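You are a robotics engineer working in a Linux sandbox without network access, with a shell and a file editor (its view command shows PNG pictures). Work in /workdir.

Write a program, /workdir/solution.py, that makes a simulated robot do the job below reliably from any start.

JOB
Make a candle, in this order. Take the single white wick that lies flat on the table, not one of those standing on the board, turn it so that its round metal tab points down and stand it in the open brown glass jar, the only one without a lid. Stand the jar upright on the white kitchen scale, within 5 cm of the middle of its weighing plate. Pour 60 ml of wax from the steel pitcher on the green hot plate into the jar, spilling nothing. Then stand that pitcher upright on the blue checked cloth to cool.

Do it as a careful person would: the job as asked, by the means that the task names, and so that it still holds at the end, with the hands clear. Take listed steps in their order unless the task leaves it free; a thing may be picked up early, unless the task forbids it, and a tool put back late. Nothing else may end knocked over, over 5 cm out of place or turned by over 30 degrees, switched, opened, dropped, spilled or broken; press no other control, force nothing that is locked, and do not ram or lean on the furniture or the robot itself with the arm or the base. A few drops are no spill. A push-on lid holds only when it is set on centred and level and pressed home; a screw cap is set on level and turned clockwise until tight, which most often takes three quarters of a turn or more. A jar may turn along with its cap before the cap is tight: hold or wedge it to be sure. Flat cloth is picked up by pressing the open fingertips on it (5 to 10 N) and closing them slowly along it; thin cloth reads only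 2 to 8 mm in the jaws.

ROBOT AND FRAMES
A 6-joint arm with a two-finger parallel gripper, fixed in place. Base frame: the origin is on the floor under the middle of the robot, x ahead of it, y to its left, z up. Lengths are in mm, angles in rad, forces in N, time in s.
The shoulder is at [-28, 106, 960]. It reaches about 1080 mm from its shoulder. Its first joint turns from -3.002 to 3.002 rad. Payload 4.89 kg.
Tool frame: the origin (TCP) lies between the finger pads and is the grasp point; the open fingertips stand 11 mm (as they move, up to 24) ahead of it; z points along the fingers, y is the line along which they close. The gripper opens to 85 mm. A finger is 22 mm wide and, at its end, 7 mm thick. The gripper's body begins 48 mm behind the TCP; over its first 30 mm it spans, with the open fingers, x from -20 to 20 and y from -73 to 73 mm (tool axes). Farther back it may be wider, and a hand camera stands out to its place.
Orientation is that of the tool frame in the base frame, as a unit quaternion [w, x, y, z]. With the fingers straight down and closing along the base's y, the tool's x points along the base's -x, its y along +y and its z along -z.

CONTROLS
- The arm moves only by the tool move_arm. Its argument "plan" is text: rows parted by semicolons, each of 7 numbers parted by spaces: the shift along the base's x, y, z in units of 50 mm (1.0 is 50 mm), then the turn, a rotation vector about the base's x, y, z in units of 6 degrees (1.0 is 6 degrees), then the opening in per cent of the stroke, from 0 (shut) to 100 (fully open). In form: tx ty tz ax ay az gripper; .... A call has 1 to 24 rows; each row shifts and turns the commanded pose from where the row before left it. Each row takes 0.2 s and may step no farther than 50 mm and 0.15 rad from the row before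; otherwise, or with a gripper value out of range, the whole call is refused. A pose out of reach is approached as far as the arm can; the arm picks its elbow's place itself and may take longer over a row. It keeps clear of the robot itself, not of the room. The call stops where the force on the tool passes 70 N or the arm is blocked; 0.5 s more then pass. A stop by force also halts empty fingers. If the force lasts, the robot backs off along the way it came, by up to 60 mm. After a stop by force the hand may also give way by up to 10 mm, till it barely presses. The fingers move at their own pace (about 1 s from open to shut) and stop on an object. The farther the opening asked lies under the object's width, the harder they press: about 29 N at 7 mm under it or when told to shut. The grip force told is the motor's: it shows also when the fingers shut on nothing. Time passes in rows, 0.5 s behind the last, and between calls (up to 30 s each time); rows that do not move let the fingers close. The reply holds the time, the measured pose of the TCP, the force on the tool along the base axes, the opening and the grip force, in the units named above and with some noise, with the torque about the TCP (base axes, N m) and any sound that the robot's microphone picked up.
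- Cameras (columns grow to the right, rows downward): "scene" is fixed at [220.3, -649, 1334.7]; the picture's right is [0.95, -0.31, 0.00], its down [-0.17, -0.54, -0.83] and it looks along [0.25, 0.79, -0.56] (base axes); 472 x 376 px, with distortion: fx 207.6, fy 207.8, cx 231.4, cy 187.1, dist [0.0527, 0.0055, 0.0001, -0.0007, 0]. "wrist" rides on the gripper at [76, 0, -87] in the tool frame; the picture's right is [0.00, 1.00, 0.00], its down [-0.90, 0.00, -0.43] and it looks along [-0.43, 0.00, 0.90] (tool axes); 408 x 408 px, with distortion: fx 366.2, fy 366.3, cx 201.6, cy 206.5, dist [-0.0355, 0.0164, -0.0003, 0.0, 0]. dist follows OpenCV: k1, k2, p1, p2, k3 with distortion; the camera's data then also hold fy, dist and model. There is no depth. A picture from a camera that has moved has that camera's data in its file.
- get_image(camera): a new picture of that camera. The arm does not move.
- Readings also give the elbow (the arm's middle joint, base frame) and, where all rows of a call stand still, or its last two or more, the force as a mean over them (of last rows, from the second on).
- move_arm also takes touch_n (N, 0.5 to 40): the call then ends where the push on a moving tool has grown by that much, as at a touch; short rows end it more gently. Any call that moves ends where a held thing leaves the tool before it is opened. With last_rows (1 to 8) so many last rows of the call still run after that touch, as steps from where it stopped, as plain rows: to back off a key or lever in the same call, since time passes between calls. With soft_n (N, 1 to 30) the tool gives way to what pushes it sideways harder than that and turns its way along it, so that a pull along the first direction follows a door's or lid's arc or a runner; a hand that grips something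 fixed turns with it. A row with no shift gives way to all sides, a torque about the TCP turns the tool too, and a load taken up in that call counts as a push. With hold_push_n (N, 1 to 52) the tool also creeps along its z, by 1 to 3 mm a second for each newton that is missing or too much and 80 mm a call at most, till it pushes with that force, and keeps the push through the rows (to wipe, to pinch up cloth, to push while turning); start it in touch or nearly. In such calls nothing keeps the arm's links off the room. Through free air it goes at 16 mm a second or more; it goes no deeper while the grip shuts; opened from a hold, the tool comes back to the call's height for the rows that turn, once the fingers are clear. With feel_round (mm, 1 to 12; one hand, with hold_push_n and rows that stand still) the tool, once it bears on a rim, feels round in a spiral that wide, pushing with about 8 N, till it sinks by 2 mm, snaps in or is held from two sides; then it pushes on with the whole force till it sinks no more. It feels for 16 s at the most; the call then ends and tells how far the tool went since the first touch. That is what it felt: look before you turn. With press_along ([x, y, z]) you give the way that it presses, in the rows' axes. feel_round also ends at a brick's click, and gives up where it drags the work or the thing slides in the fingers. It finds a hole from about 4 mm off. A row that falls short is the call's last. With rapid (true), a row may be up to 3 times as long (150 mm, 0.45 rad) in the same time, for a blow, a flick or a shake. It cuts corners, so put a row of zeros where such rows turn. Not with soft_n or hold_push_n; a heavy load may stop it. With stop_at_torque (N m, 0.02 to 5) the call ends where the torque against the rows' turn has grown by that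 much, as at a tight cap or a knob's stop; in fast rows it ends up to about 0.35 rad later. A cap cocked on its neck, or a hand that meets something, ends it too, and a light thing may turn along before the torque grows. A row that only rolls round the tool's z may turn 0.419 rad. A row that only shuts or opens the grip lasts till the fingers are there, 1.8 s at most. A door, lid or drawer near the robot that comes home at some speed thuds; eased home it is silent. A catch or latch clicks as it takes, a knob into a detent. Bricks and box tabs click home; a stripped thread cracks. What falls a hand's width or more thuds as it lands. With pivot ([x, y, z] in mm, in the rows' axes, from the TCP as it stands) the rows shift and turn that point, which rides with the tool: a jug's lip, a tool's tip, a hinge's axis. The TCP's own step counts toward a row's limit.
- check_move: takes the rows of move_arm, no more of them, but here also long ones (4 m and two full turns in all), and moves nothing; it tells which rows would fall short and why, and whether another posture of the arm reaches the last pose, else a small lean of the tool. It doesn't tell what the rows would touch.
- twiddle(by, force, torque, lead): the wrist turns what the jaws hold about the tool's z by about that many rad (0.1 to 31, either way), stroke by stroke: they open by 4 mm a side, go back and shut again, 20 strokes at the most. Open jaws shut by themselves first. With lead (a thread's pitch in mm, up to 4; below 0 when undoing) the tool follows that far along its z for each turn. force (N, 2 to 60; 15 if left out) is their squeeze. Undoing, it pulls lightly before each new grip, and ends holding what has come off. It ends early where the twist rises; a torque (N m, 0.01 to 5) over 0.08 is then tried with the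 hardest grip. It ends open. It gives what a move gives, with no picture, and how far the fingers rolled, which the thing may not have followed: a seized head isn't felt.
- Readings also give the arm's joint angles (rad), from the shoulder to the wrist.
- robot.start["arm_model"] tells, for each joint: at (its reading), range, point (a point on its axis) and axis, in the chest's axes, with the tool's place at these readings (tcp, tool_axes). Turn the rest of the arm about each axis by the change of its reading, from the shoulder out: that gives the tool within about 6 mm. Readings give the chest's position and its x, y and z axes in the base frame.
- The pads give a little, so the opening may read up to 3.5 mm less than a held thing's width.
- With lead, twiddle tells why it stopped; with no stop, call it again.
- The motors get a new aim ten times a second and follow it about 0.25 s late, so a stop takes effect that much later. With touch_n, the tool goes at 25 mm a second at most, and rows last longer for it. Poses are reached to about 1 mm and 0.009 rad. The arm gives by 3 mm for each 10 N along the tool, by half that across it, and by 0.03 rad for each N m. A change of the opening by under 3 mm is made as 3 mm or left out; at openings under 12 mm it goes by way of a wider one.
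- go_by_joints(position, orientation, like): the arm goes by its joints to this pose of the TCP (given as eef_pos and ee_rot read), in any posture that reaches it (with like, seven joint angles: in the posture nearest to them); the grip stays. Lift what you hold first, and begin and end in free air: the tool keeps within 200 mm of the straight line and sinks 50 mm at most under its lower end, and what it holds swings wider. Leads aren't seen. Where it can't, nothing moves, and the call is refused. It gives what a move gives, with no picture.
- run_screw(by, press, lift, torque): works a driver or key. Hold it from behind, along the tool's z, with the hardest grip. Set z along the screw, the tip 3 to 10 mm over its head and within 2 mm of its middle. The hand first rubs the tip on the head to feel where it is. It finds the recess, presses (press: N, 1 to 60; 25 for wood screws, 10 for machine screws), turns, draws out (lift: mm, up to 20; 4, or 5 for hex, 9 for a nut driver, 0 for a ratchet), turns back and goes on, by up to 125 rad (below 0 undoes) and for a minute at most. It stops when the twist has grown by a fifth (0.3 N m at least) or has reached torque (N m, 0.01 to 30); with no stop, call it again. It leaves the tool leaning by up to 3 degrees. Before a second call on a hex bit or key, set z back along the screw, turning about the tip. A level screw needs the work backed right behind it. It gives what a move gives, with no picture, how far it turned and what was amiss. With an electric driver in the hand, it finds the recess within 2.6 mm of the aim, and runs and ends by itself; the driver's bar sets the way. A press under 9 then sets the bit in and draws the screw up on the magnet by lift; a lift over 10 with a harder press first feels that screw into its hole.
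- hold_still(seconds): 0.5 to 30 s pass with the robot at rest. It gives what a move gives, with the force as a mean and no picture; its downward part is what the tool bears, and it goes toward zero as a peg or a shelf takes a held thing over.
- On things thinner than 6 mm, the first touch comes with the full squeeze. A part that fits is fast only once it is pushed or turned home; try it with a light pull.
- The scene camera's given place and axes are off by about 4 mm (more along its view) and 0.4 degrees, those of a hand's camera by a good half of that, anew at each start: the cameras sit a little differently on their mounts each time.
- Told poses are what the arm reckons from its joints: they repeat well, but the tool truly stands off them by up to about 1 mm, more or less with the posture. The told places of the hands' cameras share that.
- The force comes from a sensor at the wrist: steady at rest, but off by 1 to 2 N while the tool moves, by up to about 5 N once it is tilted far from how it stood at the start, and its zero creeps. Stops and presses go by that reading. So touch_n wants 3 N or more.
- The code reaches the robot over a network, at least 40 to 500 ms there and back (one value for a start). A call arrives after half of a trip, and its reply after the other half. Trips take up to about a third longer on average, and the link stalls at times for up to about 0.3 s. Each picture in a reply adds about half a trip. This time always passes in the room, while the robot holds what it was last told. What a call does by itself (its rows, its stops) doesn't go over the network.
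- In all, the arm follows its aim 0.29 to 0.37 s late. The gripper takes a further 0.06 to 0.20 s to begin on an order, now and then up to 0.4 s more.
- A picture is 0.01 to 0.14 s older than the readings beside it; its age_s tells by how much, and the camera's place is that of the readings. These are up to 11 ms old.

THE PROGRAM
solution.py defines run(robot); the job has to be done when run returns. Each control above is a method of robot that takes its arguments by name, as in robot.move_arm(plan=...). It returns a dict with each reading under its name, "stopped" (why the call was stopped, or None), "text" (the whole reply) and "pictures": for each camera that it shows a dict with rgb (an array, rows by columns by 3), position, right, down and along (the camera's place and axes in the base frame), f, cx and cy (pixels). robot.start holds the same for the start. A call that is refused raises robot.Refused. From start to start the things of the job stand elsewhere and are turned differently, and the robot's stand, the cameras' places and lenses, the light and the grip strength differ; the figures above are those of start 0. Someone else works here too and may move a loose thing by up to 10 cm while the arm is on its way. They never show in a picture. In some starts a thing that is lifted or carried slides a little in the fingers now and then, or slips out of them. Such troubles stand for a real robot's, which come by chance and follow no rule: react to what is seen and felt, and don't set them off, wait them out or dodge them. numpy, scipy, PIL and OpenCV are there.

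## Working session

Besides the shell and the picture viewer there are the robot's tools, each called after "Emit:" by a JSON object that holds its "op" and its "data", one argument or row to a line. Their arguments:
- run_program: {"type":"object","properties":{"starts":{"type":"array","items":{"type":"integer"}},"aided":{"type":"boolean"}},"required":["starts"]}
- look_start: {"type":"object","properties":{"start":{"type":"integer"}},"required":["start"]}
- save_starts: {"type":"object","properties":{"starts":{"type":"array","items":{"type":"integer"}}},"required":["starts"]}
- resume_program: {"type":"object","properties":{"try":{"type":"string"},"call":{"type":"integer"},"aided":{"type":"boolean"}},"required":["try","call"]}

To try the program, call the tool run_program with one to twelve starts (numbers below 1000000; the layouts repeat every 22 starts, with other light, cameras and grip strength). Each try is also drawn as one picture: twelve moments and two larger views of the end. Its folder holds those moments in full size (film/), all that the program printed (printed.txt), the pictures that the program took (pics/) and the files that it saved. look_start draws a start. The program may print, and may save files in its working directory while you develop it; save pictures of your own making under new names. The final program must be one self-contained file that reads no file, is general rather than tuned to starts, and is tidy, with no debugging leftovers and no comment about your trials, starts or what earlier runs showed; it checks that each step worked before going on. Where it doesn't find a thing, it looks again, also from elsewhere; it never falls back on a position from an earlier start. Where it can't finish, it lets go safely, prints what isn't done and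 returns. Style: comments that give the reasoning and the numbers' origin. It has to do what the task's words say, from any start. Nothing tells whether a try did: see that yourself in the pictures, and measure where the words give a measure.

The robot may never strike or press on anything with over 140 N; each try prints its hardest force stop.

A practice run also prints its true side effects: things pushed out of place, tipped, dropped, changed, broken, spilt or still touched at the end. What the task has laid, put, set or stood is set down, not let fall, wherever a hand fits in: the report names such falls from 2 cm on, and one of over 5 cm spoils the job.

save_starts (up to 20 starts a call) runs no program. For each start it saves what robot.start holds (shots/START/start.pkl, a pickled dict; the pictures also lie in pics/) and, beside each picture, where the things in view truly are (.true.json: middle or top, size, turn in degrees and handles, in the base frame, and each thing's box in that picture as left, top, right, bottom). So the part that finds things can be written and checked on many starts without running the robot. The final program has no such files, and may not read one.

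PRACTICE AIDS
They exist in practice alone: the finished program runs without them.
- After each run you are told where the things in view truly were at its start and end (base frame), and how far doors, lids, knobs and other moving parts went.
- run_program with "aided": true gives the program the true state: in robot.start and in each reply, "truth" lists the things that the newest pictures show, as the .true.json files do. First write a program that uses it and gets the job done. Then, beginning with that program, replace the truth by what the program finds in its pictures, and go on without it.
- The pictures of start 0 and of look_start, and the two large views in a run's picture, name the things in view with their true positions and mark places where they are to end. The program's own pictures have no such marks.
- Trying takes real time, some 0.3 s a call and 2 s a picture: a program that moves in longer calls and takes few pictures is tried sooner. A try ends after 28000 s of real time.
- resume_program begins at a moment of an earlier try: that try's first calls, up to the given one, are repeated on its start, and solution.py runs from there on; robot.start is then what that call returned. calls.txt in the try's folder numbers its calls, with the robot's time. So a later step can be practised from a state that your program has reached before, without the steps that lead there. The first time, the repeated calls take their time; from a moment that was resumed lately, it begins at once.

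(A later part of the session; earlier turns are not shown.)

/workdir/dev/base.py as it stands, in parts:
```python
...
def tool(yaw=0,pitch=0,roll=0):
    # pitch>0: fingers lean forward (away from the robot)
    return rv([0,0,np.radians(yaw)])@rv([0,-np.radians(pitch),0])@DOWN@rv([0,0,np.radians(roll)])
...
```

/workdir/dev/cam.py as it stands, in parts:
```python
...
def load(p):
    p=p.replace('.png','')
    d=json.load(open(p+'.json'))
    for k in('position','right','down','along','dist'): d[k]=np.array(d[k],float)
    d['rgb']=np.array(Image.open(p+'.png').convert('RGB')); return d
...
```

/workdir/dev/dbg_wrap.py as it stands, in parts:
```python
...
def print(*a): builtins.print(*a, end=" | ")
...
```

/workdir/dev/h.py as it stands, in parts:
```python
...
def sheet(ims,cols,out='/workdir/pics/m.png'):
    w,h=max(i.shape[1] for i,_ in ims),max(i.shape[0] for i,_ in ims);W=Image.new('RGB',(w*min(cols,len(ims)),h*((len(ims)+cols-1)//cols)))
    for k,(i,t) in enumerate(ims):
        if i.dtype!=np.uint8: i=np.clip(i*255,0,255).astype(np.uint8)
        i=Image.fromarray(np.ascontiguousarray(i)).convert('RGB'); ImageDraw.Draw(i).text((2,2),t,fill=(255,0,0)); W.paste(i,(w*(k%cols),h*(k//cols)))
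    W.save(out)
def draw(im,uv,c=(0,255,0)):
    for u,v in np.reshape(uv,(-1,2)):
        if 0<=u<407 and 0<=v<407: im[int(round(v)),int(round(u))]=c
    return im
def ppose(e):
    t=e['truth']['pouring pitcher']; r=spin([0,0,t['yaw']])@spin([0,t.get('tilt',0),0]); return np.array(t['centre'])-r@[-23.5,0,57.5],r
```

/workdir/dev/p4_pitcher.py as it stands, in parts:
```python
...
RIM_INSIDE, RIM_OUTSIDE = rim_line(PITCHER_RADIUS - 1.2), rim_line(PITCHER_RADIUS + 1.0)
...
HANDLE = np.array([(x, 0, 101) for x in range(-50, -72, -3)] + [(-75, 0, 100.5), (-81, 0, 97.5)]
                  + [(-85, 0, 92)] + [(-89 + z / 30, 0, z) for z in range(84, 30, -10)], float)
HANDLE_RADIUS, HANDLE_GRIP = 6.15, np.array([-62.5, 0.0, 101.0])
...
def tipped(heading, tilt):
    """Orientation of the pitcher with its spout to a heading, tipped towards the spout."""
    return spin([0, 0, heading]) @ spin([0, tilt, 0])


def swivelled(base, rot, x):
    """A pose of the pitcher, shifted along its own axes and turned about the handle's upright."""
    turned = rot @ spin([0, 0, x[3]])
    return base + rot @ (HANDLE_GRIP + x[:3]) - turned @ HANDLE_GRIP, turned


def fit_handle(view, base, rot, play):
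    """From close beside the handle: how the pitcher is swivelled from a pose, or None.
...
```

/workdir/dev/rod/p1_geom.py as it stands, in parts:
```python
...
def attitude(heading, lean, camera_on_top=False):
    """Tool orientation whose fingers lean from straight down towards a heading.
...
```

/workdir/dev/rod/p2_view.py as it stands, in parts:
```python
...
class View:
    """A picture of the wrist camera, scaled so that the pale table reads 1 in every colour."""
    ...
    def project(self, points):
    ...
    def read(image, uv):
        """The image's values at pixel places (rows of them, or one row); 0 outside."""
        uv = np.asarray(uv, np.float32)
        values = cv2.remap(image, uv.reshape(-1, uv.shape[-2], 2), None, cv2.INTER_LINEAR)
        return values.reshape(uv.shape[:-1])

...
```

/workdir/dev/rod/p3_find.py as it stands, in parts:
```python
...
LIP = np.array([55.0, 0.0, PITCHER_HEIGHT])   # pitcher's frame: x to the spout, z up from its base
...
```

```bash
cd /workdir; cat dev/p2_view.py dev/p3_find.py dev/p4_pitcher.py
```

```text
# ---------------------------------------------------------------------------------------------
# Pictures
# ---------------------------------------------------------------------------------------------


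def blur(image, sigma):
    return cv2.GaussianBlur(image, (0, 0), max(sigma, 0.3))


def box_corners(xs, ys, zs):
    return np.array([(x, y, z) for x in xs for y in ys for z in zs], float)


def normals(uv):
    """Unit vectors across a line of pixels; they point out of a loop that runs clockwise."""
    return unit(np.gradient(uv, axis=-2))[..., ::-1] * [1, -1]


class View:
    """A picture of the wrist camera, scaled so that the pale table reads 1 in every colour."""

    def __init__(self, picture, tool, width, zoom=1.0):
        self.at = np.array(picture["position"], float)
        self.axes = unit(np.array([picture["right"], picture["down"], picture["along"]], float))
        self.focal = zoom * np.array([picture["f"], picture.get("fy", picture["f"])])
        self.centre = np.array([picture["cx"], picture["cy"]])
        self.dist = np.array(picture.get("dist", np.zeros(5)), float)
        self.tool = tool
        rgb = np.asarray(picture["rgb"], np.float32)
        self.free = np.ones(rgb.shape[:2], np.float32)        # 1 where the room is in sight
        self._hide_fingers(width)
        # The table is the commonest bright thing in sight, so it tells exposure and colour cast.
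        pixels = rgb[self.free > 0]
        low, high = np.percentile(pixels.sum(1), [65, 92])
        white = np.median(pixels[(pixels.sum(1) >= low) & (pixels.sum(1) <= high)], axis=0)
        self.glare = bool(white.min() > 245)
        self.colour = (rgb / white).astype(np.float32)
        self.grey = self.colour.mean(2)
        red, green, blue = cv2.split(np.log(blur(self.colour, 1.2) + 0.04))
        self.redness, self.yellowness = red - green, green - blue
        self.shade = blur(np.log(self.grey + 0.08), 0.9)      # edges count by their ratio

    def _hide_fingers(self, width):
        """Each finger is taken as three boxes: the pad, its backing and the linkage."""
        p, rot = self.tool
        half, tip = width / 2, TIP - 13 * (width / STROKE) ** 2
        for side in (1, -1):
            for box in (box_corners((-12, 12), (half - 1, half + 9), (tip - 60, tip + 1)),
                        box_corners((-13, 13), (half + 4, half + 17), (tip - 60, tip - 9)),
                        box_corners((-17, 17), (half - 1, 75), (-55, tip - 51))):
                self.hide(p + box * [1, side, 1] @ rot.T)
        self.free = cv2.erode(self.free, np.ones((5, 5), np.uint8), borderValue=0)

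    def hide(self, points):
        """Leave out what lies behind a convex body."""
        outline = cv2.convexHull(np.round(self.project(points)).astype(np.int32))
        cv2.fillConvexPoly(self.free, outline, 0)

    def project(self, points):
        q = (np.asarray(points, float) - self.at) @ self.axes.T
        x, y = np.moveaxis(np.clip(q[..., :2] / np.maximum(q[..., 2:], 1e-3), -2, 2), -1, 0)
        k1, k2, p1, p2, k3 = self.dist
        r = x * x + y * y
        stretch = 1 + np.minimum(r, 1) * (k1 + np.minimum(r, 1) * (k2 + np.minimum(r, 1) * k3))
        return self.centre + self.focal * np.stack(
            [x * stretch + 2 * p1 * x * y + p2 * (r + 2 * x * x),
             y * stretch + 2 * p2 * x * y + p1 * (r + 2 * y * y)], -1)

    @staticmethod
    def read(image, uv):
        """The image's values at pixel places (rows of them, or one row); 0 outside."""
        uv = np.asarray(uv, np.float32)
        values = cv2.remap(image, uv.reshape(-1, uv.shape[-2], 2), None, cv2.INTER_LINEAR)
        return values.reshape(uv.shape[:-1])

    def sample(self, image, points):
        return self.read(image, self.project(points))

    def sees(self, points):
        return self.sample(self.free, points) > 0.99

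    def aim(self, z):
        """Where the picture's middle meets a height, and how far around that it shows."""
        along = self.axes[2]
        distance = (self.at[2] - z) / max(-along[2], 0.5)
        return level(self.at + along * distance, z), 0.7 * distance

    def plan(self, image, points, step, fill):
        """The image resampled on a grid of points (step in mm), and which of them are seen."""
        pixel = np.linalg.norm(points.mean((0, 1)) - self.at) / self.focal[0]
        uv = self.project(points)
        seen = self.read(self.free, uv) > 0.99
        flat = self.read(blur(image, 0.4 * step / pixel), uv)
        return np.where(seen, flat, fill).astype(np.float32), seen

    def scale(self, points):
        """Pixels for each mm at these places."""
        return self.focal[0] / np.linalg.norm(points - self.at, axis=-1, keepdims=True)

    def contrast(self, uv, gap=1.5, offset=0.0):
        """Change of shade across a line of pixels (or beside it), and where it is seen."""
        left, right = (uv + (offset + side * gap) * normals(uv) for side in (-1, 1))
        seen = np.minimum(self.read(self.free, left), self.read(self.free, right)) > 0.99
        return self.read(self.shade, right) - self.read(self.shade, left), seen


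def grid(middle, heading, reach_along, reach_across, step):
    """Level grid of points about a middle; rows advance along the heading, columns to its left."""
    a, b = (step * np.arange(-round(r / step), round(r / step) + 1)
            for r in (reach_along, reach_across))
    return middle + a[:, None, None] * way(heading) + b[None, :, None] * way(heading + 90)


def ring(radius, z, count=24):
    angles = np.linspace(0, 2 * np.pi, count, endpoint=False)
    return np.column_stack([radius * np.cos(angles), radius * np.sin(angles), np.full(count, z)])


def peaks(scores, count, spacing):
    """Indices of the highest scores of a map that keep a spacing (in cells) from each other."""
    scores, found = scores.copy(), []
    for _ in range(count):
        row, column = np.unravel_index(scores.argmax(), scores.shape)
        found.append((row, column))
        scores[max(row - spacing, 0):row + spacing + 1,
               max(column - spacing, 0):column + spacing + 1] = -np.inf
    return found


def climb(score, start, steps, halvings=4):
    """Pattern search for a nearby maximum; gives the place and its score."""
    x, steps = np.array(start, float), np.array(steps, float)
    moves = [np.array(m) - 1 for m in np.ndindex((3,) * len(x)) if 0 < sum(k != 1 for k in m) <= 2]
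    best = score(x)
    for _ in range(halvings):
        for _ in range(12):
            value, move = max(((score(x + m * steps), m) for m in moves), key=lambda c: c[0])
            if value <= best:
                break
            x, best = x + move * steps, value
        steps /= 2
    return x, best


# ---------------------------------------------------------------------------------------------
# Finding the things.  Their sizes are known; their places come from the pictures alone.
# Each finder gives a Sighting, or None.  With `near`, it only searches around that place.
# ---------------------------------------------------------------------------------------------

TABLE = 740.0                                 # height of the table top
PAN = TABLE + 18                              # the scale's weighing plate
PLATE = TABLE + 74                            # the hot plate's disc

JAR_RADIUS, JAR_HEIGHT, JAR_MOUTH = 35.5, 85.5, 29.5
JAR_SHELL = np.vstack([ring(34, 0.5, 36), ring(JAR_RADIUS, 4, 36), ring(JAR_RADIUS, 68, 36),
                       ring(32.5, JAR_HEIGHT, 36)])
JAR_CORE = np.vstack([ring(28, z, 8) for z in (8, 40, 75)] + [ring(10, z, 3) for z in (8, 40, 75)])

WICK_LENGTH, TAB_RADIUS = 120.0, 9.5
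WICK_FREE = 102.0                             # from the grip to the tab
WICK_GRIP = np.array([1.5 - PAD, 0.0, TIP - 1.7])     # the cord lies just above the pads' corner

BUTTON_TO_DISPLAY = 56.0                      # sideways, between their middles
DISPLAY_TO_PAN = 104.0                        # from the display's middle to the plate's

PITCHER_RADIUS, PITCHER_HEIGHT = 44.5, 115.0
LIP = np.array([55.0, 0.0, PITCHER_HEIGHT])   # pitcher's frame: x to the spout, z up from its base
TOE = np.array([44.0, 0.0, 0.0])              # the base's edge under the spout

CLOTH_SIDE = 260.0

Sighting = namedtuple("Sighting", "at heading score")


def search_area(view, z, near, reach):
    return view.aim(z) if near is None else (level(near, z), reach)


def best_of(sightings, least):
    best = max(sightings, key=lambda s: s.score, default=None)
    return best if best is not None and best.score >= least else None


def brownness(view):
    """Amber glass is dim and mildly red; petals are redder, and gold, wood and wax yellower."""
    return ((view.grey < 0.85) & (abs(view.redness - 0.3) < 0.25) & (view.yellowness > -0.01)
            & (view.yellowness < 1.4 * view.redness + 0.02)).astype(np.float32)


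def fit_jar(view, foot):
    """Lay the jar's outline on the picture near a place; gives foot, apparent size and score."""
    uv = view.project(foot + JAR_SHELL).astype(np.float32)
    hull = cv2.convexHull(uv, returnPoints=False)[:, 0]
    hull = np.r_[hull, hull[0]]
    run = np.r_[0, np.cumsum(np.linalg.norm(np.diff(uv[hull], axis=0), axis=1))]
    outline = np.column_stack([np.interp(np.linspace(0, run[-1], 72), run, c)
                               for c in JAR_SHELL[hull].T])

    def score(feet, size):
        """How much of the outline is darker inside than outside (0 to 1)."""
        uv = view.project(feet[:, None] + outline)
        middle = uv.mean(1, keepdims=True)
        change, seen = view.contrast(middle + size * (uv - middle))
        return (np.tanh(change / 0.35) * seen).sum(1) / np.maximum(seen.sum(1), 45)

    # Seen steeply, the glass is clear but for thin dark lines, so the search has to be dense.
    feet = grid(foot, 0, 21, 21, 1.5).reshape(-1, 3)
    scores = {size: score(feet, size) for size in (0.97, 1.0, 1.03)}
    size = max(scores, key=lambda size: scores[size].max())
    x, value = climb(lambda x: score(level(x, foot[2])[None], x[2])[0],
                     [*feet[scores[size].argmax(), :2], size], [0.8, 0.8, 0.01], 3)
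    return level(x, foot[2]), x[2], value


def find_jar(view, near=None):
    """The foot of the upright brown jar; on the table, a brown mouth tells it from lidded ones."""
    brown, floor = brownness(view) * view.free, TABLE if near is None else near[2]
    middle, reach = search_area(view, floor + 40, near, 130)
    feet = grid(level(middle, floor), 0, reach, reach, 7)
    filled = view.sample(brown, feet.reshape(-1, 1, 3) + JAR_CORE).mean(1)
    filled = blur(filled.reshape(feet.shape[:2]), 0.7)
    guesses = [feet[index] for index in peaks(filled, 3, 8) if filled[index] > 0.25]
    found = []
    for guess in guesses + ([] if near is None else [near]):
        foot, _, score = fit_jar(view, guess)
        mouth = foot + np.vstack([ring(r, JAR_HEIGHT, 12) for r in (8, 16, 24)])
        is_open = floor > TABLE or view.sample(brown, mouth).mean() > 0.3
        if is_open and view.sample(brown, foot + JAR_CORE).mean() > 0.15:
            found.append(Sighting(foot, 0.0, score))
    return best_of(found, 0.65 if near is None else 0.5)


def cord_image(view):
    """Brightness, with weight on the cord's cream colour."""
    red, green, blue = cv2.split(view.colour)
    return red + green - blue


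def cord_scores(view, image, middle, heading, reach, step):
    """For each place of a grid, how clearly a cord lies there along the heading."""
    points = grid(middle, heading, reach[0], reach[1], step)
    flat, seen = view.plan(image, points, step, 0.0)
    piece, flank = round(22 / step), round(3.5 / step)
    flat = cv2.blur(flat, (1, piece))
    left, right = np.roll(flat, flank, 1), np.roll(flat, -flank, 1)
    # A thin pale line with plain table on both sides, unlike the gleam on a pen or a tray.
    ridge = np.where(np.minimum(left, right) > 0.7, flat - np.maximum(left, right), -0.1)
    pieces = np.sort([np.roll(ridge, k * piece, 0) for k in range(-2, 3)], axis=0)
    return points, pieces[:3].mean(0)


def find_wick(view, near=None):
    """The middle of a wick that lies flat, and the heading from its free end to its tab."""
    image = cord_image(view)
    middle, reach = search_area(view, TABLE + 5, near, 170)
    lines = []
    for heading in np.arange(0, 180, 2.5):
        points, scores = cord_scores(view, image, middle, heading, (reach, reach), 1.2)
        lines += [Sighting(points[i], heading, scores[i]) for i in peaks(scores, 2, 25)]
    found = []
    for _ in range(6):
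        line = max(lines, key=lambda s: s.score)
        if line.score < 0.012:
            break
        found.append(examine_cord(view, image, line))
        lines = [s for s in lines if apart(s.at, line.at) > 15] or [line._replace(score=0)]
    return best_of(found, 0.015)


def examine_cord(view, image, line):
    """Settle a line's place, and see that it has a wick's length and a tab at one end."""
    def strip(shift, turn):
        points = grid(line.at + shift * way(line.heading + 90), line.heading + turn, 100, 12, 1.0)
        return points, *view.plan(image, points, 0.7, 1.0)

    def ridge(flat):
        return flat[:, 11:14].mean(1) - (flat[:, 8] + flat[:, 9] + flat[:, 15] + flat[:, 16]) / 4

    (shift, turn), _ = climb(lambda x: ridge(strip(*x)[1])[55:146].mean(), [0, 0], [0.8, 1.0], 3)
    points, flat, seen = strip(shift, turn)
    cord = np.clip(ridge(flat), -0.02, 2 * line.score) - 0.4 * line.score
    # The tab stands on its edge across the cord: it and its shadow are darker than the table.
    wings = np.minimum(flat[:, 4:10].mean(1), 1.3) + np.minimum(flat[:, 15:21].mean(1), 1.3)
    dark = np.median(wings) - np.convolve(wings, np.ones(5) / 5, "same")
    half = round(WICK_LENGTH / 2)
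    fits = [(cord[at - half + 3:at + half - 2].mean() + 0.05 * dark[at + end * (half - 2)], at, end)
            for at in range(half + 5, len(cord) - half - 5) for end in (1, -1)]
    _, at, end = max(fits)
    has_tab = dark[at + end * (half - 2)] > 0.2 and seen[at + end * half, 12]
    # Waxed cotton is a little yellower than the table, and only bare table lies beside it.
    tint = view.sample(view.yellowness, points[at - half + 15:at + half - 15])
    beside = tint[:, [3, 4, 20, 21]]
    is_cord = tint[:, 11:14].mean() - beside.mean() > 0.015 and np.abs(beside).mean() < 0.023
    return Sighting(points[at, 12], wrap(line.heading + turn + (0 if end > 0 else 180)),
                    line.score if has_tab and is_cord else 0.0)


def find_held_wick(view, slant):
    """The held wick's slant from the tool's z towards its x, and its sideways offset at the tab.

    It can only turn in the plane between the jaws, and is sought around the slant that it had.
    """
    p, rot = view.tool
    tab = ring(TAB_RADIUS, WICK_FREE, 32)

    def score(x):
        edge = WICK_GRIP + [0, x[1], 0] + tab @ spin([0, x[0], 0]).T
        change, seen = view.contrast(view.project(p + edge @ rot.T))
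        return (np.tanh(np.abs(change) / 0.15) * seen).mean() - 0.008 * abs(x[0] - slant)

    x = max(product(np.arange(slant - 25, slant + 15, 0.75), range(-7, 8)), key=score)
    x, value = climb(score, x, [0.4, 0.5], 2)
    return x if value > 0.55 else None


def wick_lean(view, jar):
    """By how many degrees at least the wick in the jar leans, or None if there is none in it."""
    # Streaks in the glass are half as bright as the table, the cord nearly as bright.
    image = np.log(np.maximum(blur(cord_image(view), 0.7), 0.62))
    feet = grid(jar + 4 * UP, 0, 21, 21, 3.0).reshape(-1, 1, 3)
    lengths = np.linspace(25, WICK_LENGTH - 8, 24)[:, None]
    best, least_lean = 0.55, None
    for way_up in unit(grid(UP, 0, 0.6, 0.6, 0.04).reshape(-1, 3)):
        if np.linalg.norm(np.cross(way_up, unit(view.at - jar))) < 0.18:
            continue                                      # end on, any bright speck would pass
        line = feet + lengths * way_up
        uv = view.project(line)
        aside = 3.0 * view.scale(line) * normals(uv)
        flanks = np.maximum(view.read(image, uv + aside), view.read(image, uv - aside))
        lean = np.degrees(np.arccos(way_up[2]))
        score = np.tanh((view.read(image, uv) - flanks) / 0.1).mean(1).max() - 0.008 * lean
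        if score > best:
            best, least_lean = score, lean
    return least_lean


def rim_line(radius):
    """The pitcher's rim, drawn out by 12 mm at the spout; it runs clockwise seen from above."""
    angles = np.r_[180:45:-7.5, 45:-45:-4.5, -45:-180:-7.5]
    radii = radius + 12.0 * np.exp(-(angles / 16.5) ** 2)
    return np.array([r * way(a) + UP * PITCHER_HEIGHT for r, a in zip(radii, angles)])


RIM_INSIDE, RIM_OUTSIDE = rim_line(PITCHER_RADIUS - 1.2), rim_line(PITCHER_RADIUS + 1.0)
# The handle's middle line: out from the wall, round a bend, and down at a slight slant.
HANDLE = np.array([(x, 0, 101) for x in range(-50, -72, -3)] + [(-75, 0, 100.5), (-81, 0, 97.5)]
                  + [(-85, 0, 92)] + [(-89 + z / 30, 0, z) for z in range(84, 30, -10)], float)
HANDLE_RADIUS, HANDLE_GRIP = 6.15, np.array([-62.5, 0.0, 101.0])


def rim_score(view, base, rot, gap):
    """The rolled rim gleams: it is paler than the inside, and differs from what lies behind."""
    inner, seen = view.contrast(view.project(base + RIM_INSIDE @ rot.T), gap)
    outer, _ = view.contrast(view.project(base + RIM_OUTSIDE @ rot.T), gap)
    edges = 0.7 * np.tanh(inner / 0.3) + 0.3 * np.tanh(np.abs(outer) / 0.3)
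    return edges[seen].sum() / max(seen.sum(), 0.8 * len(seen))


def handle_score(view, base, rot, gap):
    """The handle is a black rod, with an edge on either side."""
    line = base + HANDLE @ rot.T
    uv, radius = view.project(line), HANDLE_RADIUS * view.scale(line)
    (left, seen), (right, _) = (view.contrast(uv, gap, side * radius) for side in (-1, 1))
    black = np.clip((0.65 - view.read(view.grey, uv)) / 0.2, 0, 1)
    edges = np.tanh(np.abs(left) / 0.3) + np.tanh(np.abs(right) / 0.3)
    return (black * (1 + edges) / 3)[seen].sum() / max(seen.sum(), 0.6 * len(seen))


def find_pitcher(view, near=None, reach=110, least=0.52):
    """The middle of the upright pitcher's base, and the heading of its spout.

    There is a second, empty pitcher; the right one is first sought on the hot plate.
    """
    if near is None:
        plate = find_hot_plate(view)
        return plate and find_pitcher(view, plate.at)
    floor = near[2]

    def score(x, gap):
        base, rot = level(x, floor), spin([0, 0, x[2]])
        return 0.7 * rim_score(view, base, rot, gap) + 0.3 * handle_score(view, base, rot, gap)

    bases = grid(near, 0, reach, reach, 2.0)
    circle = ring(PITCHER_RADIUS - 1.2, PITCHER_HEIGHT, 36)[::-1]
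    change, seen = view.contrast(view.project(bases.reshape(-1, 1, 3) + circle), 2.0)
    round_edges = (np.tanh(change / 0.3) * seen).mean(1).reshape(bases.shape[:2])
    found = []
    for index in peaks(round_edges, 5, 3):
        x = max(([*bases[index][:2], heading] for heading in range(-180, 180, 4)),
                key=lambda x: score(x, 2.0))
        x, value = climb(lambda x: score(x, 1.5), x, [1, 1, 2], 3)
        found.append(Sighting(level(x, floor), wrap(x[2]), value))
    return best_of(found, least)


def tipped(heading, tilt):
    """Orientation of the pitcher with its spout to a heading, tipped towards the spout."""
    return spin([0, 0, heading]) @ spin([0, tilt, 0])


def swivelled(base, rot, x):
    """A pose of the pitcher, shifted along its own axes and turned about the handle's upright."""
    turned = rot @ spin([0, 0, x[3]])
    return base + rot @ (HANDLE_GRIP + x[:3]) - turned @ HANDLE_GRIP, turned


def fit_handle(view, base, rot, play):
    """From close beside the handle: how the pitcher is swivelled from a pose, or None.

    `play` tells how large the three shifts and the turn are likely to be.
    """
    def edges(x):
        at, turned = swivelled(base, rot, x)
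        line = at + HANDLE @ turned.T
        aside = HANDLE_RADIUS * unit(np.cross(np.gradient(line, axis=0), line - view.at))
        return view.project([line + aside, (line - aside)[::-1]])

    def score(x):
        change, seen = view.contrast(edges(x))
        return (np.tanh(change / 0.3) * seen).sum() / max(seen.sum(), 12)

    def settle(x):
        for reach in (12, 6, 3):
            uv, offsets = edges(x), np.arange(-reach, reach + 0.1, 0.25)
            change = np.multiply(*view.contrast(uv, 1.5, offsets[:, None, None, None]))
            across, weight = normals(uv), np.clip(change.max(0) / 0.6, 0, 1)
            edge = uv + offsets[change.argmax(0), None] * across
            # A weak pull to the given pose settles what the outline leaves open.
            x = least_squares(lambda x: np.r_[(weight * ((edges(x) - edge) * across).sum(-1)).ravel(),
                                              x / play], x, loss="soft_l1").x
        return x

    guesses = [np.array(k) * play for k in product((-1, 0, 1), (-1, 0, 1), (0,), (-2, -1, 0, 1, 2))]
    x = max(map(settle, sorted(guesses, key=score)[-3:] + [np.zeros(4)]), key=score)
    return x if score(x) > 0.6 else None
```

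```bash
cd /workdir; cat dev/p5_scale.py dev/p6_misc.py dev/p7_look.py dev/dbg_wrap.py dev/from_pour.py dev/rel.py dev/res.py dev/idx.py; ls runs | tail -5
```

```text
def scale_face():
    """Points on the front of the scale, in its own frame, and how pale each of them is."""
    points = grid(np.array([-DISPLAY_TO_PAN, -15.0, 0.0]), 0, 17, 54, 1.0)
    x, y = points[..., 0] + DISPLAY_TO_PAN, points[..., 1]
    to_button = np.hypot(x, y + BUTTON_TO_DISPLAY)
    pale = np.select([to_button < 3, to_button < 9, (abs(x) < 7) & (abs(y) < 14),
                      (abs(x) < 12) & (abs(y) < 30)], [0.7, 0.3, 0.6, 0.8], 1.0)
    return points.reshape(-1, 3), blur(pale, 1.0).ravel()


SCALE_FACE, SCALE_FACE_PALE = scale_face()


# The display's characters, in cells of 1.375 mm; a digit takes 11 mm.
FONT = """\
   ...  |   ..   |  ....  |  ...   |     .  | ...... |   ...  |....... |  ..... |   ...  | .::..:.|
 .+##+. | .:++.  | :+#++: | .++#+: |   .+#: |.+####+ | .:###+.|:+#####:| :++++: | .++#+: |.+#+++#:|
.+#::++.|.:+++:  |.++::++.|.++::++.|   :##+ |.#+.... | :#+:++.|..:.:++.|.##..+#.|.++::++.|:#:..+#:|
.++  :#.|...++.  |.:. .++.|.:.  :+:|  .++#: |.#:     |.++.  . |    .+: |.#+  :#.|.++. :#:|+#.  :#:|
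.#:  :#:|  .:+.  |    .++.|    .++.| .++:#+ |.#+:::  |.++:::. |   .++. |.++..++.|.++  :#+|+#.  :#:|
:#:  :#:|  .:+.  |   .++: |  .:++: | :+..#: |:##++#+ |.+#++#+.|   :#:  | :#++#: |.++:.+#+|+#.  +#:|
:#:  :#:|  .:+.  |  .++:  |   :+++.|.+: .#: |.:. .+#.|.++. :#:|  .++.  | ++::++.| :+#++#+|:#+..+#:|
:#:  :#:|   :+.  | .++:   |     :#:|+#::+#+:|     :#:|.++. .++|  :#:   |:#:  :#:|  ...:+:|.+#+++#:|
.++..++.|  .:+:  |.++:    |.::  :#:|:++++##+|.:.  :#:|.:+. :#:|  :#:   |:#:  :#:| ..  :+:| ....:#:|
 :#++#+ |.::+#+:.|:##+:::.|.+++:++.|    .#+ |:#+::#+.| .++++#.|  +#.   |.++::+#.|.:+++++.|.+: .+#.|
 .:++:. |.:+++++.|:++++++.| .++++: |    .+: | :+##+. |  .:++. |  :+.   | .++++. | .:++:. |.+++++: |
        |        |        |        |        |        |        |        |   .    |   .    |  ....  |"""
FONT_STEP = 1.375 / 2
GLYPHS = [cv2.resize(np.float32([[-" .:+#".index(c) for c in row.split("|")[k]]
                                 for row in FONT.splitlines()]),
                     None, fx=2, fy=2, interpolation=cv2.INTER_CUBIC) for k in range(11)]


def read_scale(view, scale):
    """The grams on the display, or None if they can't be made out."""
    points = grid(scale.at - DISPLAY_TO_PAN * way(scale.heading), scale.heading + 180, 24, 42, FONT_STEP)
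    flat, _ = view.plan(view.grey, points, FONT_STEP, 1.0)
    maps = np.array([cv2.matchTemplate(flat, glyph, cv2.TM_CCOEFF_NORMED) for glyph in GLYPHS])
    digits = np.array([cv2.dilate(m, np.ones((3, 3))) for m in maps[:10]])
    # The unit "g" is the anchor: the last digit stands 17.5 mm left of it and 3.5 mm higher.
    rise, space, pitch = 5, 26, 16
    pairs = maps[10, rise:, space:] + digits[:, :-rise, :-space].max(0)
    row, column = np.unravel_index(pairs.argmax(), pairs.shape)
    if pairs.max() < 1.5:
        return None
    ink = flat[row:row + 24, column:column + 16].std()
    text = ""
    while column >= 0 and flat[row + 2:row + 22, column + 8:column + 15].std() > 0.45 * ink:
        second, best = np.sort(digits[:, row, column])[-2:]
        if best < 0.7 or best - second < 0.02:
            return None
        text = str(digits[:, row, column].argmax()) + text
        column -= pitch
        if len(text) == 3:
            break
    return int(text) if text else None


def find_scale(view, near=None):
    """The middle of the weighing plate, and the heading to it from the display.

    White on white has no clear outline, so the scale is told by its display and black button.
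    """
    button = np.array([-DISPLAY_TO_PAN, -BUTTON_TO_DISPLAY, 0.0])

    def score(x):
        points = level(x, PAN) + (SCALE_FACE - button) @ spin([0, 0, x[2]]).T
        seen = view.sees(points)
        if seen.mean() < 0.9:
            return 0.0
        return np.corrcoef(view.sample(view.grey, points[seen]) + 1e-6 * SCALE_FACE_PALE[seen],
                           SCALE_FACE_PALE[seen])[0, 1]

    middle, reach = search_area(view, PAN, near, 240)
    places = grid(middle, 0, reach, reach, 2.0)
    flat, _ = view.plan(view.grey, places, 2.0, 0.0)
    offsets = ring(6.5, 0, 12)[:, :2].round().astype(int)                 # 13 mm, in cells
    spots = np.min([np.roll(flat, o, (0, 1)) for o in offsets], axis=0) - cv2.blur(flat, (7, 7))
    found = []
    for index in peaks(spots, 4, 5):
        x = max(([*places[index][:2], heading] for heading in range(-180, 180, 5)), key=score)
        x, value = climb(score, x, [1, 1, 2], 3)
        found.append(Sighting(level(x, PAN) - spin([0, 0, x[2]]) @ button, wrap(x[2]), value))
    return best_of([s for s in found if read_scale(view, s) is not None], 0.5)


def find_hot_plate(view, near=None):
    """The middle of the hot plate: a black disc of 76 mm radius in a green top."""
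    green = (view.redness < -0.06) & (view.yellowness > -0.15 * view.redness) & (view.grey > 0.3)
    green = blur(green.astype(np.float32), 1.0)
    middle, reach = search_area(view, PLATE, near, 150)
    places = grid(middle, 0, reach, reach, 5.0)
    top = places.reshape(-1, 1, 3) + np.vstack([ring(r, -12) for r in (84, 92)])
    disc = places.reshape(-1, 1, 3) + ring(70, 0)
    seen = view.sees(top)
    scores = ((view.sample(green, top) * seen).sum(1) / np.maximum(seen.sum(1), 36)
              - view.sample(green, disc).mean(1))
    return best_of([Sighting(places.reshape(-1, 3)[scores.argmax()], 0.0, scores.max())], 0.45)


def find_cloth(view, near=None):
    """The middle of the blue checked cloth, also when part of it is hidden."""
    blue = (view.redness < -0.05) & (view.yellowness < -0.12 * view.redness) & (view.grey > 0.45)
    middle, reach = search_area(view, TABLE, near, 150)
    step, found = 5.0, []
    side = round(CLOTH_SIDE / step)
    for heading in range(0, 90, 10):
        places = grid(middle, heading, reach + CLOTH_SIDE / 2, reach + CLOTH_SIDE / 2, step)
        flat, seen = view.plan(blue.astype(np.float32), places, step, 0.0)
        flat = cv2.morphologyEx(flat, cv2.MORPH_CLOSE, np.ones((3, 3)))    # over the pale stripes
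        # Blue counts for a place, bare table against it, and what is hidden not at all.
        scores = cv2.blur(np.where(seen, 2 * flat - 1, 0), (side, side), borderType=0)
        index, = peaks(blur(scores, 1.5), 1, 0)
        found.append(Sighting(places[index], heading, scores[index]))
    return best_of(found, 0.45 if near is None else 0.07)


# ---------------------------------------------------------------------------------------------
# Looking around
# ---------------------------------------------------------------------------------------------

HIGH = 1000.0             # at this height of the TCP the hand clears the pitcher on the hot plate
SAFE_SLACK = 0.1          # room (rad) that a planned pose has to leave to every joint

# For a close look at each thing: its finder, the height to aim at, the distance, and the
# camera's tilt.  The jar is seen a little from the side, so that a wick in it shows as a line.
THINGS = {"wick": (find_wick, 0, 260, 0),
          "jar": (find_jar, JAR_HEIGHT, 260, 18),
          "scale": (find_scale, 0, 350, 10),
          "hot plate": (find_hot_plate, 0, 370, 15),
          "pitcher": (find_pitcher, PITCHER_HEIGHT, 255, 15),
          "cloth": (find_cloth, 0, 520, 10)}

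# Distance and bearing from the shoulder, and camera height over the table.  One picture shows
# about half a metre, so the first five cover the table in reach; the rest lie in between.
SURVEY = [(530, -3, 470), (600, 22, 500), (820, 25, 540), (1040, -2, 560), (840, -26, 560),
          (600, -35, 500), (780, 0, 500), (450, 10, 380), (560, 42, 450), (850, 40, 500),
          (1020, 12, 520), (1000, -16, 520)]


class Lookout:
    """Takes the camera to places, and remembers where each thing was last seen."""

    def __init__(self, hand):
        self.hand = hand
        self.known = {}
        self.spots = cycle(SURVEY)

    def look(self, target, distance, tilt):
        """A picture of a place, from the handiest pose; the camera tilts more if it has to."""
        model = self.hand.model
        now = model.joints(self.hand.p, self.hand.rot)
        bearing, options = heading_of(target - model.base), []
        for more, turn, on_top in product((0, 8, 16, 24), range(-60, 61, 15), (False, True)):
            heading, lean = bearing + turn, tilt + more
            rot = attitude(heading, lean + (CAMERA_LEAN if on_top else -CAMERA_LEAN), on_top)
            p = target - distance * attitude(heading, lean)[:, 2] - rot @ CAMERA_AT
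            if model.slack([(p, rot), (level(p, max(p[2], HIGH)), rot)]) > 1.5 * SAFE_SLACK:
                effort = 0 if now is None else np.abs(model.joints(p, rot) - now).max()
                options.append((more + abs(turn) / 8 + 4 * effort, p, rot))
        if not options:
            raise Trouble("a place to look from lies out of reach")
        _, p, rot = min(options, key=lambda option: option[0])
        self.hand.travel(p, rot, min(HIGH, p[2]) if apart(p, self.hand.p) < 150 else HIGH)
        return self.hand.view()

    def survey(self, names):
        """Look the table over till these things are sighted, each time from further spots."""
        for _ in SURVEY:
            if all(name in self.known for name in names):
                return
            radius, bearing, height = next(self.spots)
            view = self.look(level(self.hand.model.base + radius * way(bearing), TABLE), height, 0)
            for name, (find, *_) in THINGS.items():
                if name not in self.known and (found := find(view)):
                    self.known[name] = found
        missing = [name for name in names if name not in self.known]
        if missing:
            raise Trouble("not found: " + ", ".join(missing))

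    def resting(self, name):
        """The last place of a thing, at the height of what it stands on."""
        at = self.known[name].at
        if name == "jar" and "scale" in self.known:
            return level(at, PAN if apart(at, self.known["scale"].at) < 90 else TABLE)
        return at

    def locate(self, name):
        """A thing's place from a fresh close look, and that picture.

        If it isn't where it was, the camera draws back; after that the table is surveyed anew.
        """
        find, height, distance, tilt = THINGS[name]
        wide = False
        for _ in range(7):
            self.survey([name])
            near = self.resting(name)
            view = self.look(near + height * UP, distance + 150 * wide, tilt)
            found = find(view, near)
            if found:
                self.known[name] = found
                if not wide and apart(found.at, near) < 45:       # else look again, well centred
                    return found, view
            elif wide:
                del self.known[name]
            wide = not found and not wide
        raise Trouble(f"the {name} could not be made out")


import pickle, traceback, builtins
_run = run
def print(*a): builtins.print(*a, end=" | ")
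def run(robot):
    log = []
    def view(self):
        r = self.robot.get_image(camera="wrist"); pic = r["pictures"]["wrist"]
        names = [f.name for f in traceback.extract_stack()[:-1] if f.name not in ("run", "<module>", "view", "_run_code", "wrapped")]
        T = dict(log[-1]["truth"]) if log else {}
        for t in r.get("truth") or []:
            if t['name']=='pouring pitcher' and t['centre'][1]>200 and t['centre'][0]>950 and t['centre'][2]<800: continue
            T[t['name']] = t
        log.append(dict(tag=".".join(names[-3:]), pic=pic, truth=T, width=self.width, zoom=self.zoom, pose=self.measured(), time=self.reading["time"], force=self.reading["force"], res=[]))
        return View(pic, self.measured(), self.width, self.zoom)
    Hand.view = view
    def note(f):
        def wrapped(*a, **k):
            r = f(*a, **k)
            log[-1]["res"].append((f.__name__, tuple(r) if isinstance(r, Sighting) else r))
            return r
        return wrapped
    g = globals()
    for n in ("find_jar", "find_wick", "find_held_wick", "wick_lean", "find_pitcher", "fit_handle", "find_cloth", "read_scale"):
        g[n] = note(g[n])
    for n, t in THINGS.items(): THINGS[n] = (note(t[0]), *t[1:])
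    try: _run(robot)
    finally:
        pickle.dump(log, open("data.pkl", "wb"))
        print("pics", len(log), "zoom %.3f" % log[-1]["zoom"], "lean", [r if r is None else round(r) for e in log for n, r in e["res"] if n == "wick_lean"])

def _setup(self):
    self.eyes.survey(["scale","hot plate","pitcher","cloth"])
    self.eyes.known["jar"]=self.eyes.known["scale"]
    jar, view = self.locate("jar"); self.hand.zoom *= fit_jar(view, jar.at)[1]
Job.stand_wick=_setup
exec(open('/workdir/dev/h.py').read())
# pitcher's centre in the tool frame, yaw and tilt against the tool's, for each picture while held
for d in sys.argv[1:]:
    L=pickle.load(open('/workdir/runs/'+d+'/data.pkl','rb'))
    for k,e in enumerate(L):
        if not 8<e['width']<20: continue
        p,tool=e['pose']; t=e['truth']['pouring pitcher']; R=tool@(tipped(0,-90)@attitude(-90,90,True)).T
        print(k,e['tag'][-11:],'t%.0f w%.1f'%(e['time'],e['width']),(tool.T@(np.array(t['centre'])-p)).round(),'yaw %.0f tilt %.0f'%(t['yaw']-heading_of(R[:,0]),t['tilt']-np.degrees(np.arccos(R[2,2]))),[(n,r if n=='read_scale' else None if r is None else np.round(r[0] if isinstance(r,tuple) else r,1).tolist()) for n,r in e['res']])
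exec(open('/workdir/dev/h.py').read())
d=sys.argv[1]; L=pickle.load(open('/workdir/runs/'+d+'/data.pkl','rb'))
calls=[l.split()[0] for l in open('/workdir/runs/'+d+'/calls.txt') if 'get_image' in l]
a,b=(int(x) for x in sys.argv[2].split('-')); names=sys.argv[3:]
def f(n,r):
    if r is None: return 'None'
    if n=='find_held_pitcher': return '%s tilt %.1f s%.2f'%(r[0].round(),np.degrees(np.arccos(r[1][2,2])),r[2])
    if isinstance(r,tuple): return '%s h%.0f s%.2f'%(r[0].round(),r[1],r[2])
    return str(np.round(r,1))
for i in range(a,min(b+1,len(L))):
    e=L[i]; off=len(calls)-len(L)
    print(i,'c'+calls[i+off],e['tag'][-26:],'t%.0f w%.1f'%(e['time'],e['width']),e['pose'][0].round(),'; '.join(n[5:]+' '+f(n,r) for n,r in e['res']),
      *[(cen(e,n).round().tolist(),e['truth'][n].get('yaw'),e['truth'][n].get('tilt')) for n in e['truth'] if any(k in n for k in names) ])
import pickle,sys,numpy as np
from PIL import Image,ImageDraw
# idx.py cols scale run:i,j,k ...
cols,sc=int(sys.argv[1]),float(sys.argv[2]);ims=[]
for a in sys.argv[3:]:
    d,ii=a.split(':'); L=pickle.load(open('/workdir/runs/'+d+'/data.pkl','rb'))
    for k in (eval('['+ii+']')):
        e=L[k]; i=Image.fromarray(e['pic']['rgb']);i=i.resize((int(i.width*sc),int(i.height*sc)),Image.LANCZOS)
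        ImageDraw.Draw(i).text((2,2),'%s %d %s'%(d,k,e['tag'][-24:]),fill=(255,0,0));ims.append(i)
w,h=ims[0].size;W=Image.new('RGB',(w*min(cols,len(ims)),h*((len(ims)+cols-1)//cols)))
for k,i in enumerate(ims):W.paste(i,(w*(k%cols),h*(k//cols)))
W.save('/workdir/pics/m.png')
041_start21
042_start21
042_start4
043_start21
044_start21
```

```bash
cd /workdir; cat dev/h.py; python dev/rel.py 044_start21 | head -40; sed -n 1,6p runs/044_start21/calls.txt | cut -c1-150
```

```text
import pickle,glob,sys,re,time,numpy as np,cv2
from PIL import Image,ImageDraw
for f in ('p1_geom','p2_view','p3_find','p4_pitcher','p5_scale','p6_misc'):
    try: exec(compile(open('/workdir/dev/%s.py'%f).read(),f,'exec'))
    except FileNotFoundError: pass
RUNS=sorted(glob.glob('/workdir/runs/01[89]_*'))+['/workdir/runs/013_start5','/workdir/runs/013_start1']
def entries(rx,runs=None):
    for d in runs or RUNS:
        for e in pickle.load(open(d+'/data.pkl','rb')):
            if re.fullmatch(rx,e['tag']):
                e['name']=d.split('/')[-1].replace('start','')+' '+e['tag']; e['v']=View(e['pic'],e['pose'],e['width'],e.get('zoom',1.0)); yield e
def cen(e,n):
    t=e['truth'].get(n); return None if t is None else np.array(t.get('centre',t.get('top')))
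def sheet(ims,cols,out='/workdir/pics/m.png'):
    w,h=max(i.shape[1] for i,_ in ims),max(i.shape[0] for i,_ in ims);W=Image.new('RGB',(w*min(cols,len(ims)),h*((len(ims)+cols-1)//cols)))
    for k,(i,t) in enumerate(ims):
        if i.dtype!=np.uint8: i=np.clip(i*255,0,255).astype(np.uint8)
        i=Image.fromarray(np.ascontiguousarray(i)).convert('RGB'); ImageDraw.Draw(i).text((2,2),t,fill=(255,0,0)); W.paste(i,(w*(k%cols),h*(k//cols)))
    W.save(out)
def draw(im,uv,c=(0,255,0)):
    for u,v in np.reshape(uv,(-1,2)):
        if 0<=u<407 and 0<=v<407: im[int(round(v)),int(round(u))]=c
    return im
def ppose(e):
    t=e['truth']['pouring pitcher']; r=spin([0,0,t['yaw']])@spin([0,t.get('tilt',0),0]); return np.array(t['centre'])-r@[-23.5,0,57.5],r
11 h.look_past t275 w12.9 [-36.  44.   8.] yaw -1 tilt 3 [('read_scale', 196), ('find_jar', [747.2, 441.3, 758.0])]
12 follow_slip t284 w12.4 [-38.  44.  -0.] yaw -4 tilt 3 []
13 h.look_past t313 w13.6 [-38.  44.  -8.] yaw -5 tilt 3 [('read_scale', 196), ('find_jar', [746.4, 440.8, 758.0])]
14 follow_slip t322 w13.6 [-37.  44.  -8.] yaw -4 tilt 3 []
15 h.look_past t352 w10.8 [-36.  47. -16.] yaw -3 tilt 7 [('read_scale', 198), ('find_jar', [747.4, 441.1, 758.0])]
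16 follow_slip t361 w10.8 [-36.  47. -16.] yaw -3 tilt 8 []
17 h.look_past t393 w10.8 [-36.  47. -17.] yaw -3 tilt 7 [('read_scale', 230), ('find_jar', [752.8, 442.1, 758.0])]
18 follow_slip t402 w10.8 [-36.  47. -17.] yaw -3 tilt 7 []
19 h.look_past t435 w10.8 [-36.  46. -17.] yaw -3 tilt 7 [('read_scale', 233), ('find_jar', [752.8, 442.3, 758.0])]
20 follow_slip t443 w10.8 [-36.  46. -17.] yaw -2 tilt 7 []
21 h.look_past t476 w10.8 [-36.  47. -17.] yaw -3 tilt 7 [('read_scale', 235), ('find_jar', [753.0, 442.5, 758.0])]
22 follow_slip t485 w10.8 [-36.  47. -17.] yaw -2 tilt 7 []
23 h.look_past t518 w10.8 [-37.  47. -17.] yaw -3 tilt 7 [('read_scale', 235), ('find_jar', [752.8, 442.1, 758.0])]
24 follow_slip t527 w10.8 [-35.  46. -17.] yaw -2 tilt 7 []
25 h.look_past t560 w10.8 [-36.  46. -17.] yaw -2 tilt 7 [('read_scale', 236), ('find_jar', [752.6, 442.1, 758.0])]
26 follow_slip t568 w10.8 [-36.  46. -17.] yaw -2 tilt 7 []
27 h.look_past t602 w10.8 [-36.  46. -18.] yaw -2 tilt 7 [('read_scale', 236), ('find_jar', [753.4, 442.1, 758.0])]
28 follow_slip t610 w10.8 [-37.  46. -18.] yaw -2 tilt 7 []
29 h.look_past t644 w10.8 [-36.  46. -17.] yaw -1 tilt 6 [('read_scale', 236), ('find_jar', [753.4, 442.3, 758.0])]
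30 follow_slip t652 w10.8 [-37.  46. -17.] yaw -2 tilt 6 []
31 h.look_past t686 w10.8 [-37.  46. -18.] yaw -2 tilt 6 [('read_scale', 236), ('find_jar', [752.2, 441.9, 758.0])]
32 follow_slip t695 w10.8 [-36.  46. -18.] yaw -2 tilt 6 []
33 h.look_past t729 w10.8 [-37.  47. -18.] yaw -1 tilt 6 [('read_scale', 236), ('find_jar', [753.4, 442.1, 758.0])]
34 follow_slip t737 w10.8 [-36.  45. -18.] yaw -1 tilt 6 []
35 h.look_past t771 w10.3 [-37.  46. -18.] yaw -1 tilt 6 [('read_scale', 236), ('find_jar', [751.7, 441.9, 758.0])]
36 follow_slip t780 w10.3 [-37.  46. -18.] yaw -1 tilt 6 []
37 h.look_past t814 w10.3 [-37.  45. -17.] yaw -1 tilt 6 [('read_scale', 236), ('find_jar', [753.2, 442.3, 758.0])]
38 follow_slip t823 w10.3 [-37.  46. -18.] yaw -0 tilt 5 []
39 h.look_past t857 w10.3 [-36.  46. -18.] yaw -1 tilt 6 [('read_scale', 236), ('find_jar', [751.8, 441.6, 758.0])]
40 follow_slip t866 w10.3 [-37.  46. -18.] yaw -1 tilt 6 []
41 h.look_past t900 w10.3 [-37.  46. -18.] yaw -1 tilt 6 [('read_scale', 236), ('find_jar', [753.6, 441.9, 758.0])]
42 follow_slip t908 w10.3 [-37.  46. -18.] yaw -0 tilt 6 []
43 h.look_past t943 w10.3 [-37.  46. -18.] yaw -1 tilt 5 [('read_scale', 236), ('find_jar', [753.6, 442.3, 758.0])]
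44 follow_slip t951 w10.3 [-37.  45. -18.] yaw -1 tilt 5 []
45 h.look_past t986 w10.3 [-37.  46. -19.] yaw 0 tilt 5 [('read_scale', 236), ('find_jar', [752.6, 442.3, 758.0])]
46 follow_slip t994 w10.3 [-37.  45. -18.] yaw 0 tilt 5 []
47 h.look_past t1029 w10.3 [-37.  45. -18.] yaw 0 tilt 5 [('read_scale', 236), ('find_jar', [752.8, 442.3, 758.0])]
48 follow_slip t1038 w10.3 [-37.  46. -19.] yaw 0 tilt 5 []
49 h.look_past t1072 w10.3 [-37.  44. -18.] yaw 0 tilt 5 [('read_scale', 236), ('find_jar', [753.2, 442.3, 758.0])]
50 follow_slip t1081 w10.3 [-37.  45. -18.] yaw 1 tilt 5 []
1 1.7 s move_arm
2 1.8 s get_image
3 9.9 s move_arm
4 10.0 s get_image
5 13.9 s move_arm
6 14.8 s move_arm
```

```bash
cd /workdir; cat > dev/t28.py <<'E'
exec(open('/workdir/dev/h.py').read())
d=sys.argv[1]; depth=float(sys.argv[2])
L=pickle.load(open('/workdir/runs/'+d+'/data.pkl','rb'))
rot0 = tipped(0, -90) @ attitude(-90, 90, True); p0=HANDLE_GRIP - depth*rot0[:,2]
off,tw=-rot0.T@p0,rot0.T
ims=[]
for k,e in enumerate(L):
    if 'follow_slip' not in e['tag'] or k>int(sys.argv[3]): continue
    v=View(e['pic'],e['pose'],e['width'],e['zoom']); p,tool=e['pose']
    x=fit_handle(v,p+tool@off,tool@tw,np.array([1,6,2,4.0]))
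    if x is None: print(k,None); continue
    b,r=swivelled(p+tool@off,tool@tw,x)
    tb,tr=ppose(e)
    print(k,x.round(1),'lip err in pitcher axes',(tr.T@(b+r@LIP-tb-tr@LIP)).round(1))
    off,tw=swivelled(off,tw,x*[0,1,0,1])
    im=e['pic']['rgb'].copy(); draw(im,v.project(b+HANDLE@r.T)); draw(im,v.project(tb+HANDLE@tr.T),(255,0,0));draw(im,v.project(tb+RIM_OUTSIDE@tr.T),(255,0,0)); ims.append((im,str(k)))
sheet(ims[:4],2)
E
python dev/t28.py 044_start21 7 30
```

```text
12 None
14 None
16 None
18 None
20 None
22 None
24 None
26 None
28 None
30 NoneTraceback (most recent call last):
  File "/workdir/dev/t28.py", line 17, in <module>
    sheet(ims[:4],2)
    ~~~~~^^^^^^^^^^^
  File "<string>", line 15, in sheet
ValueError: max() iterable argument is empty
```

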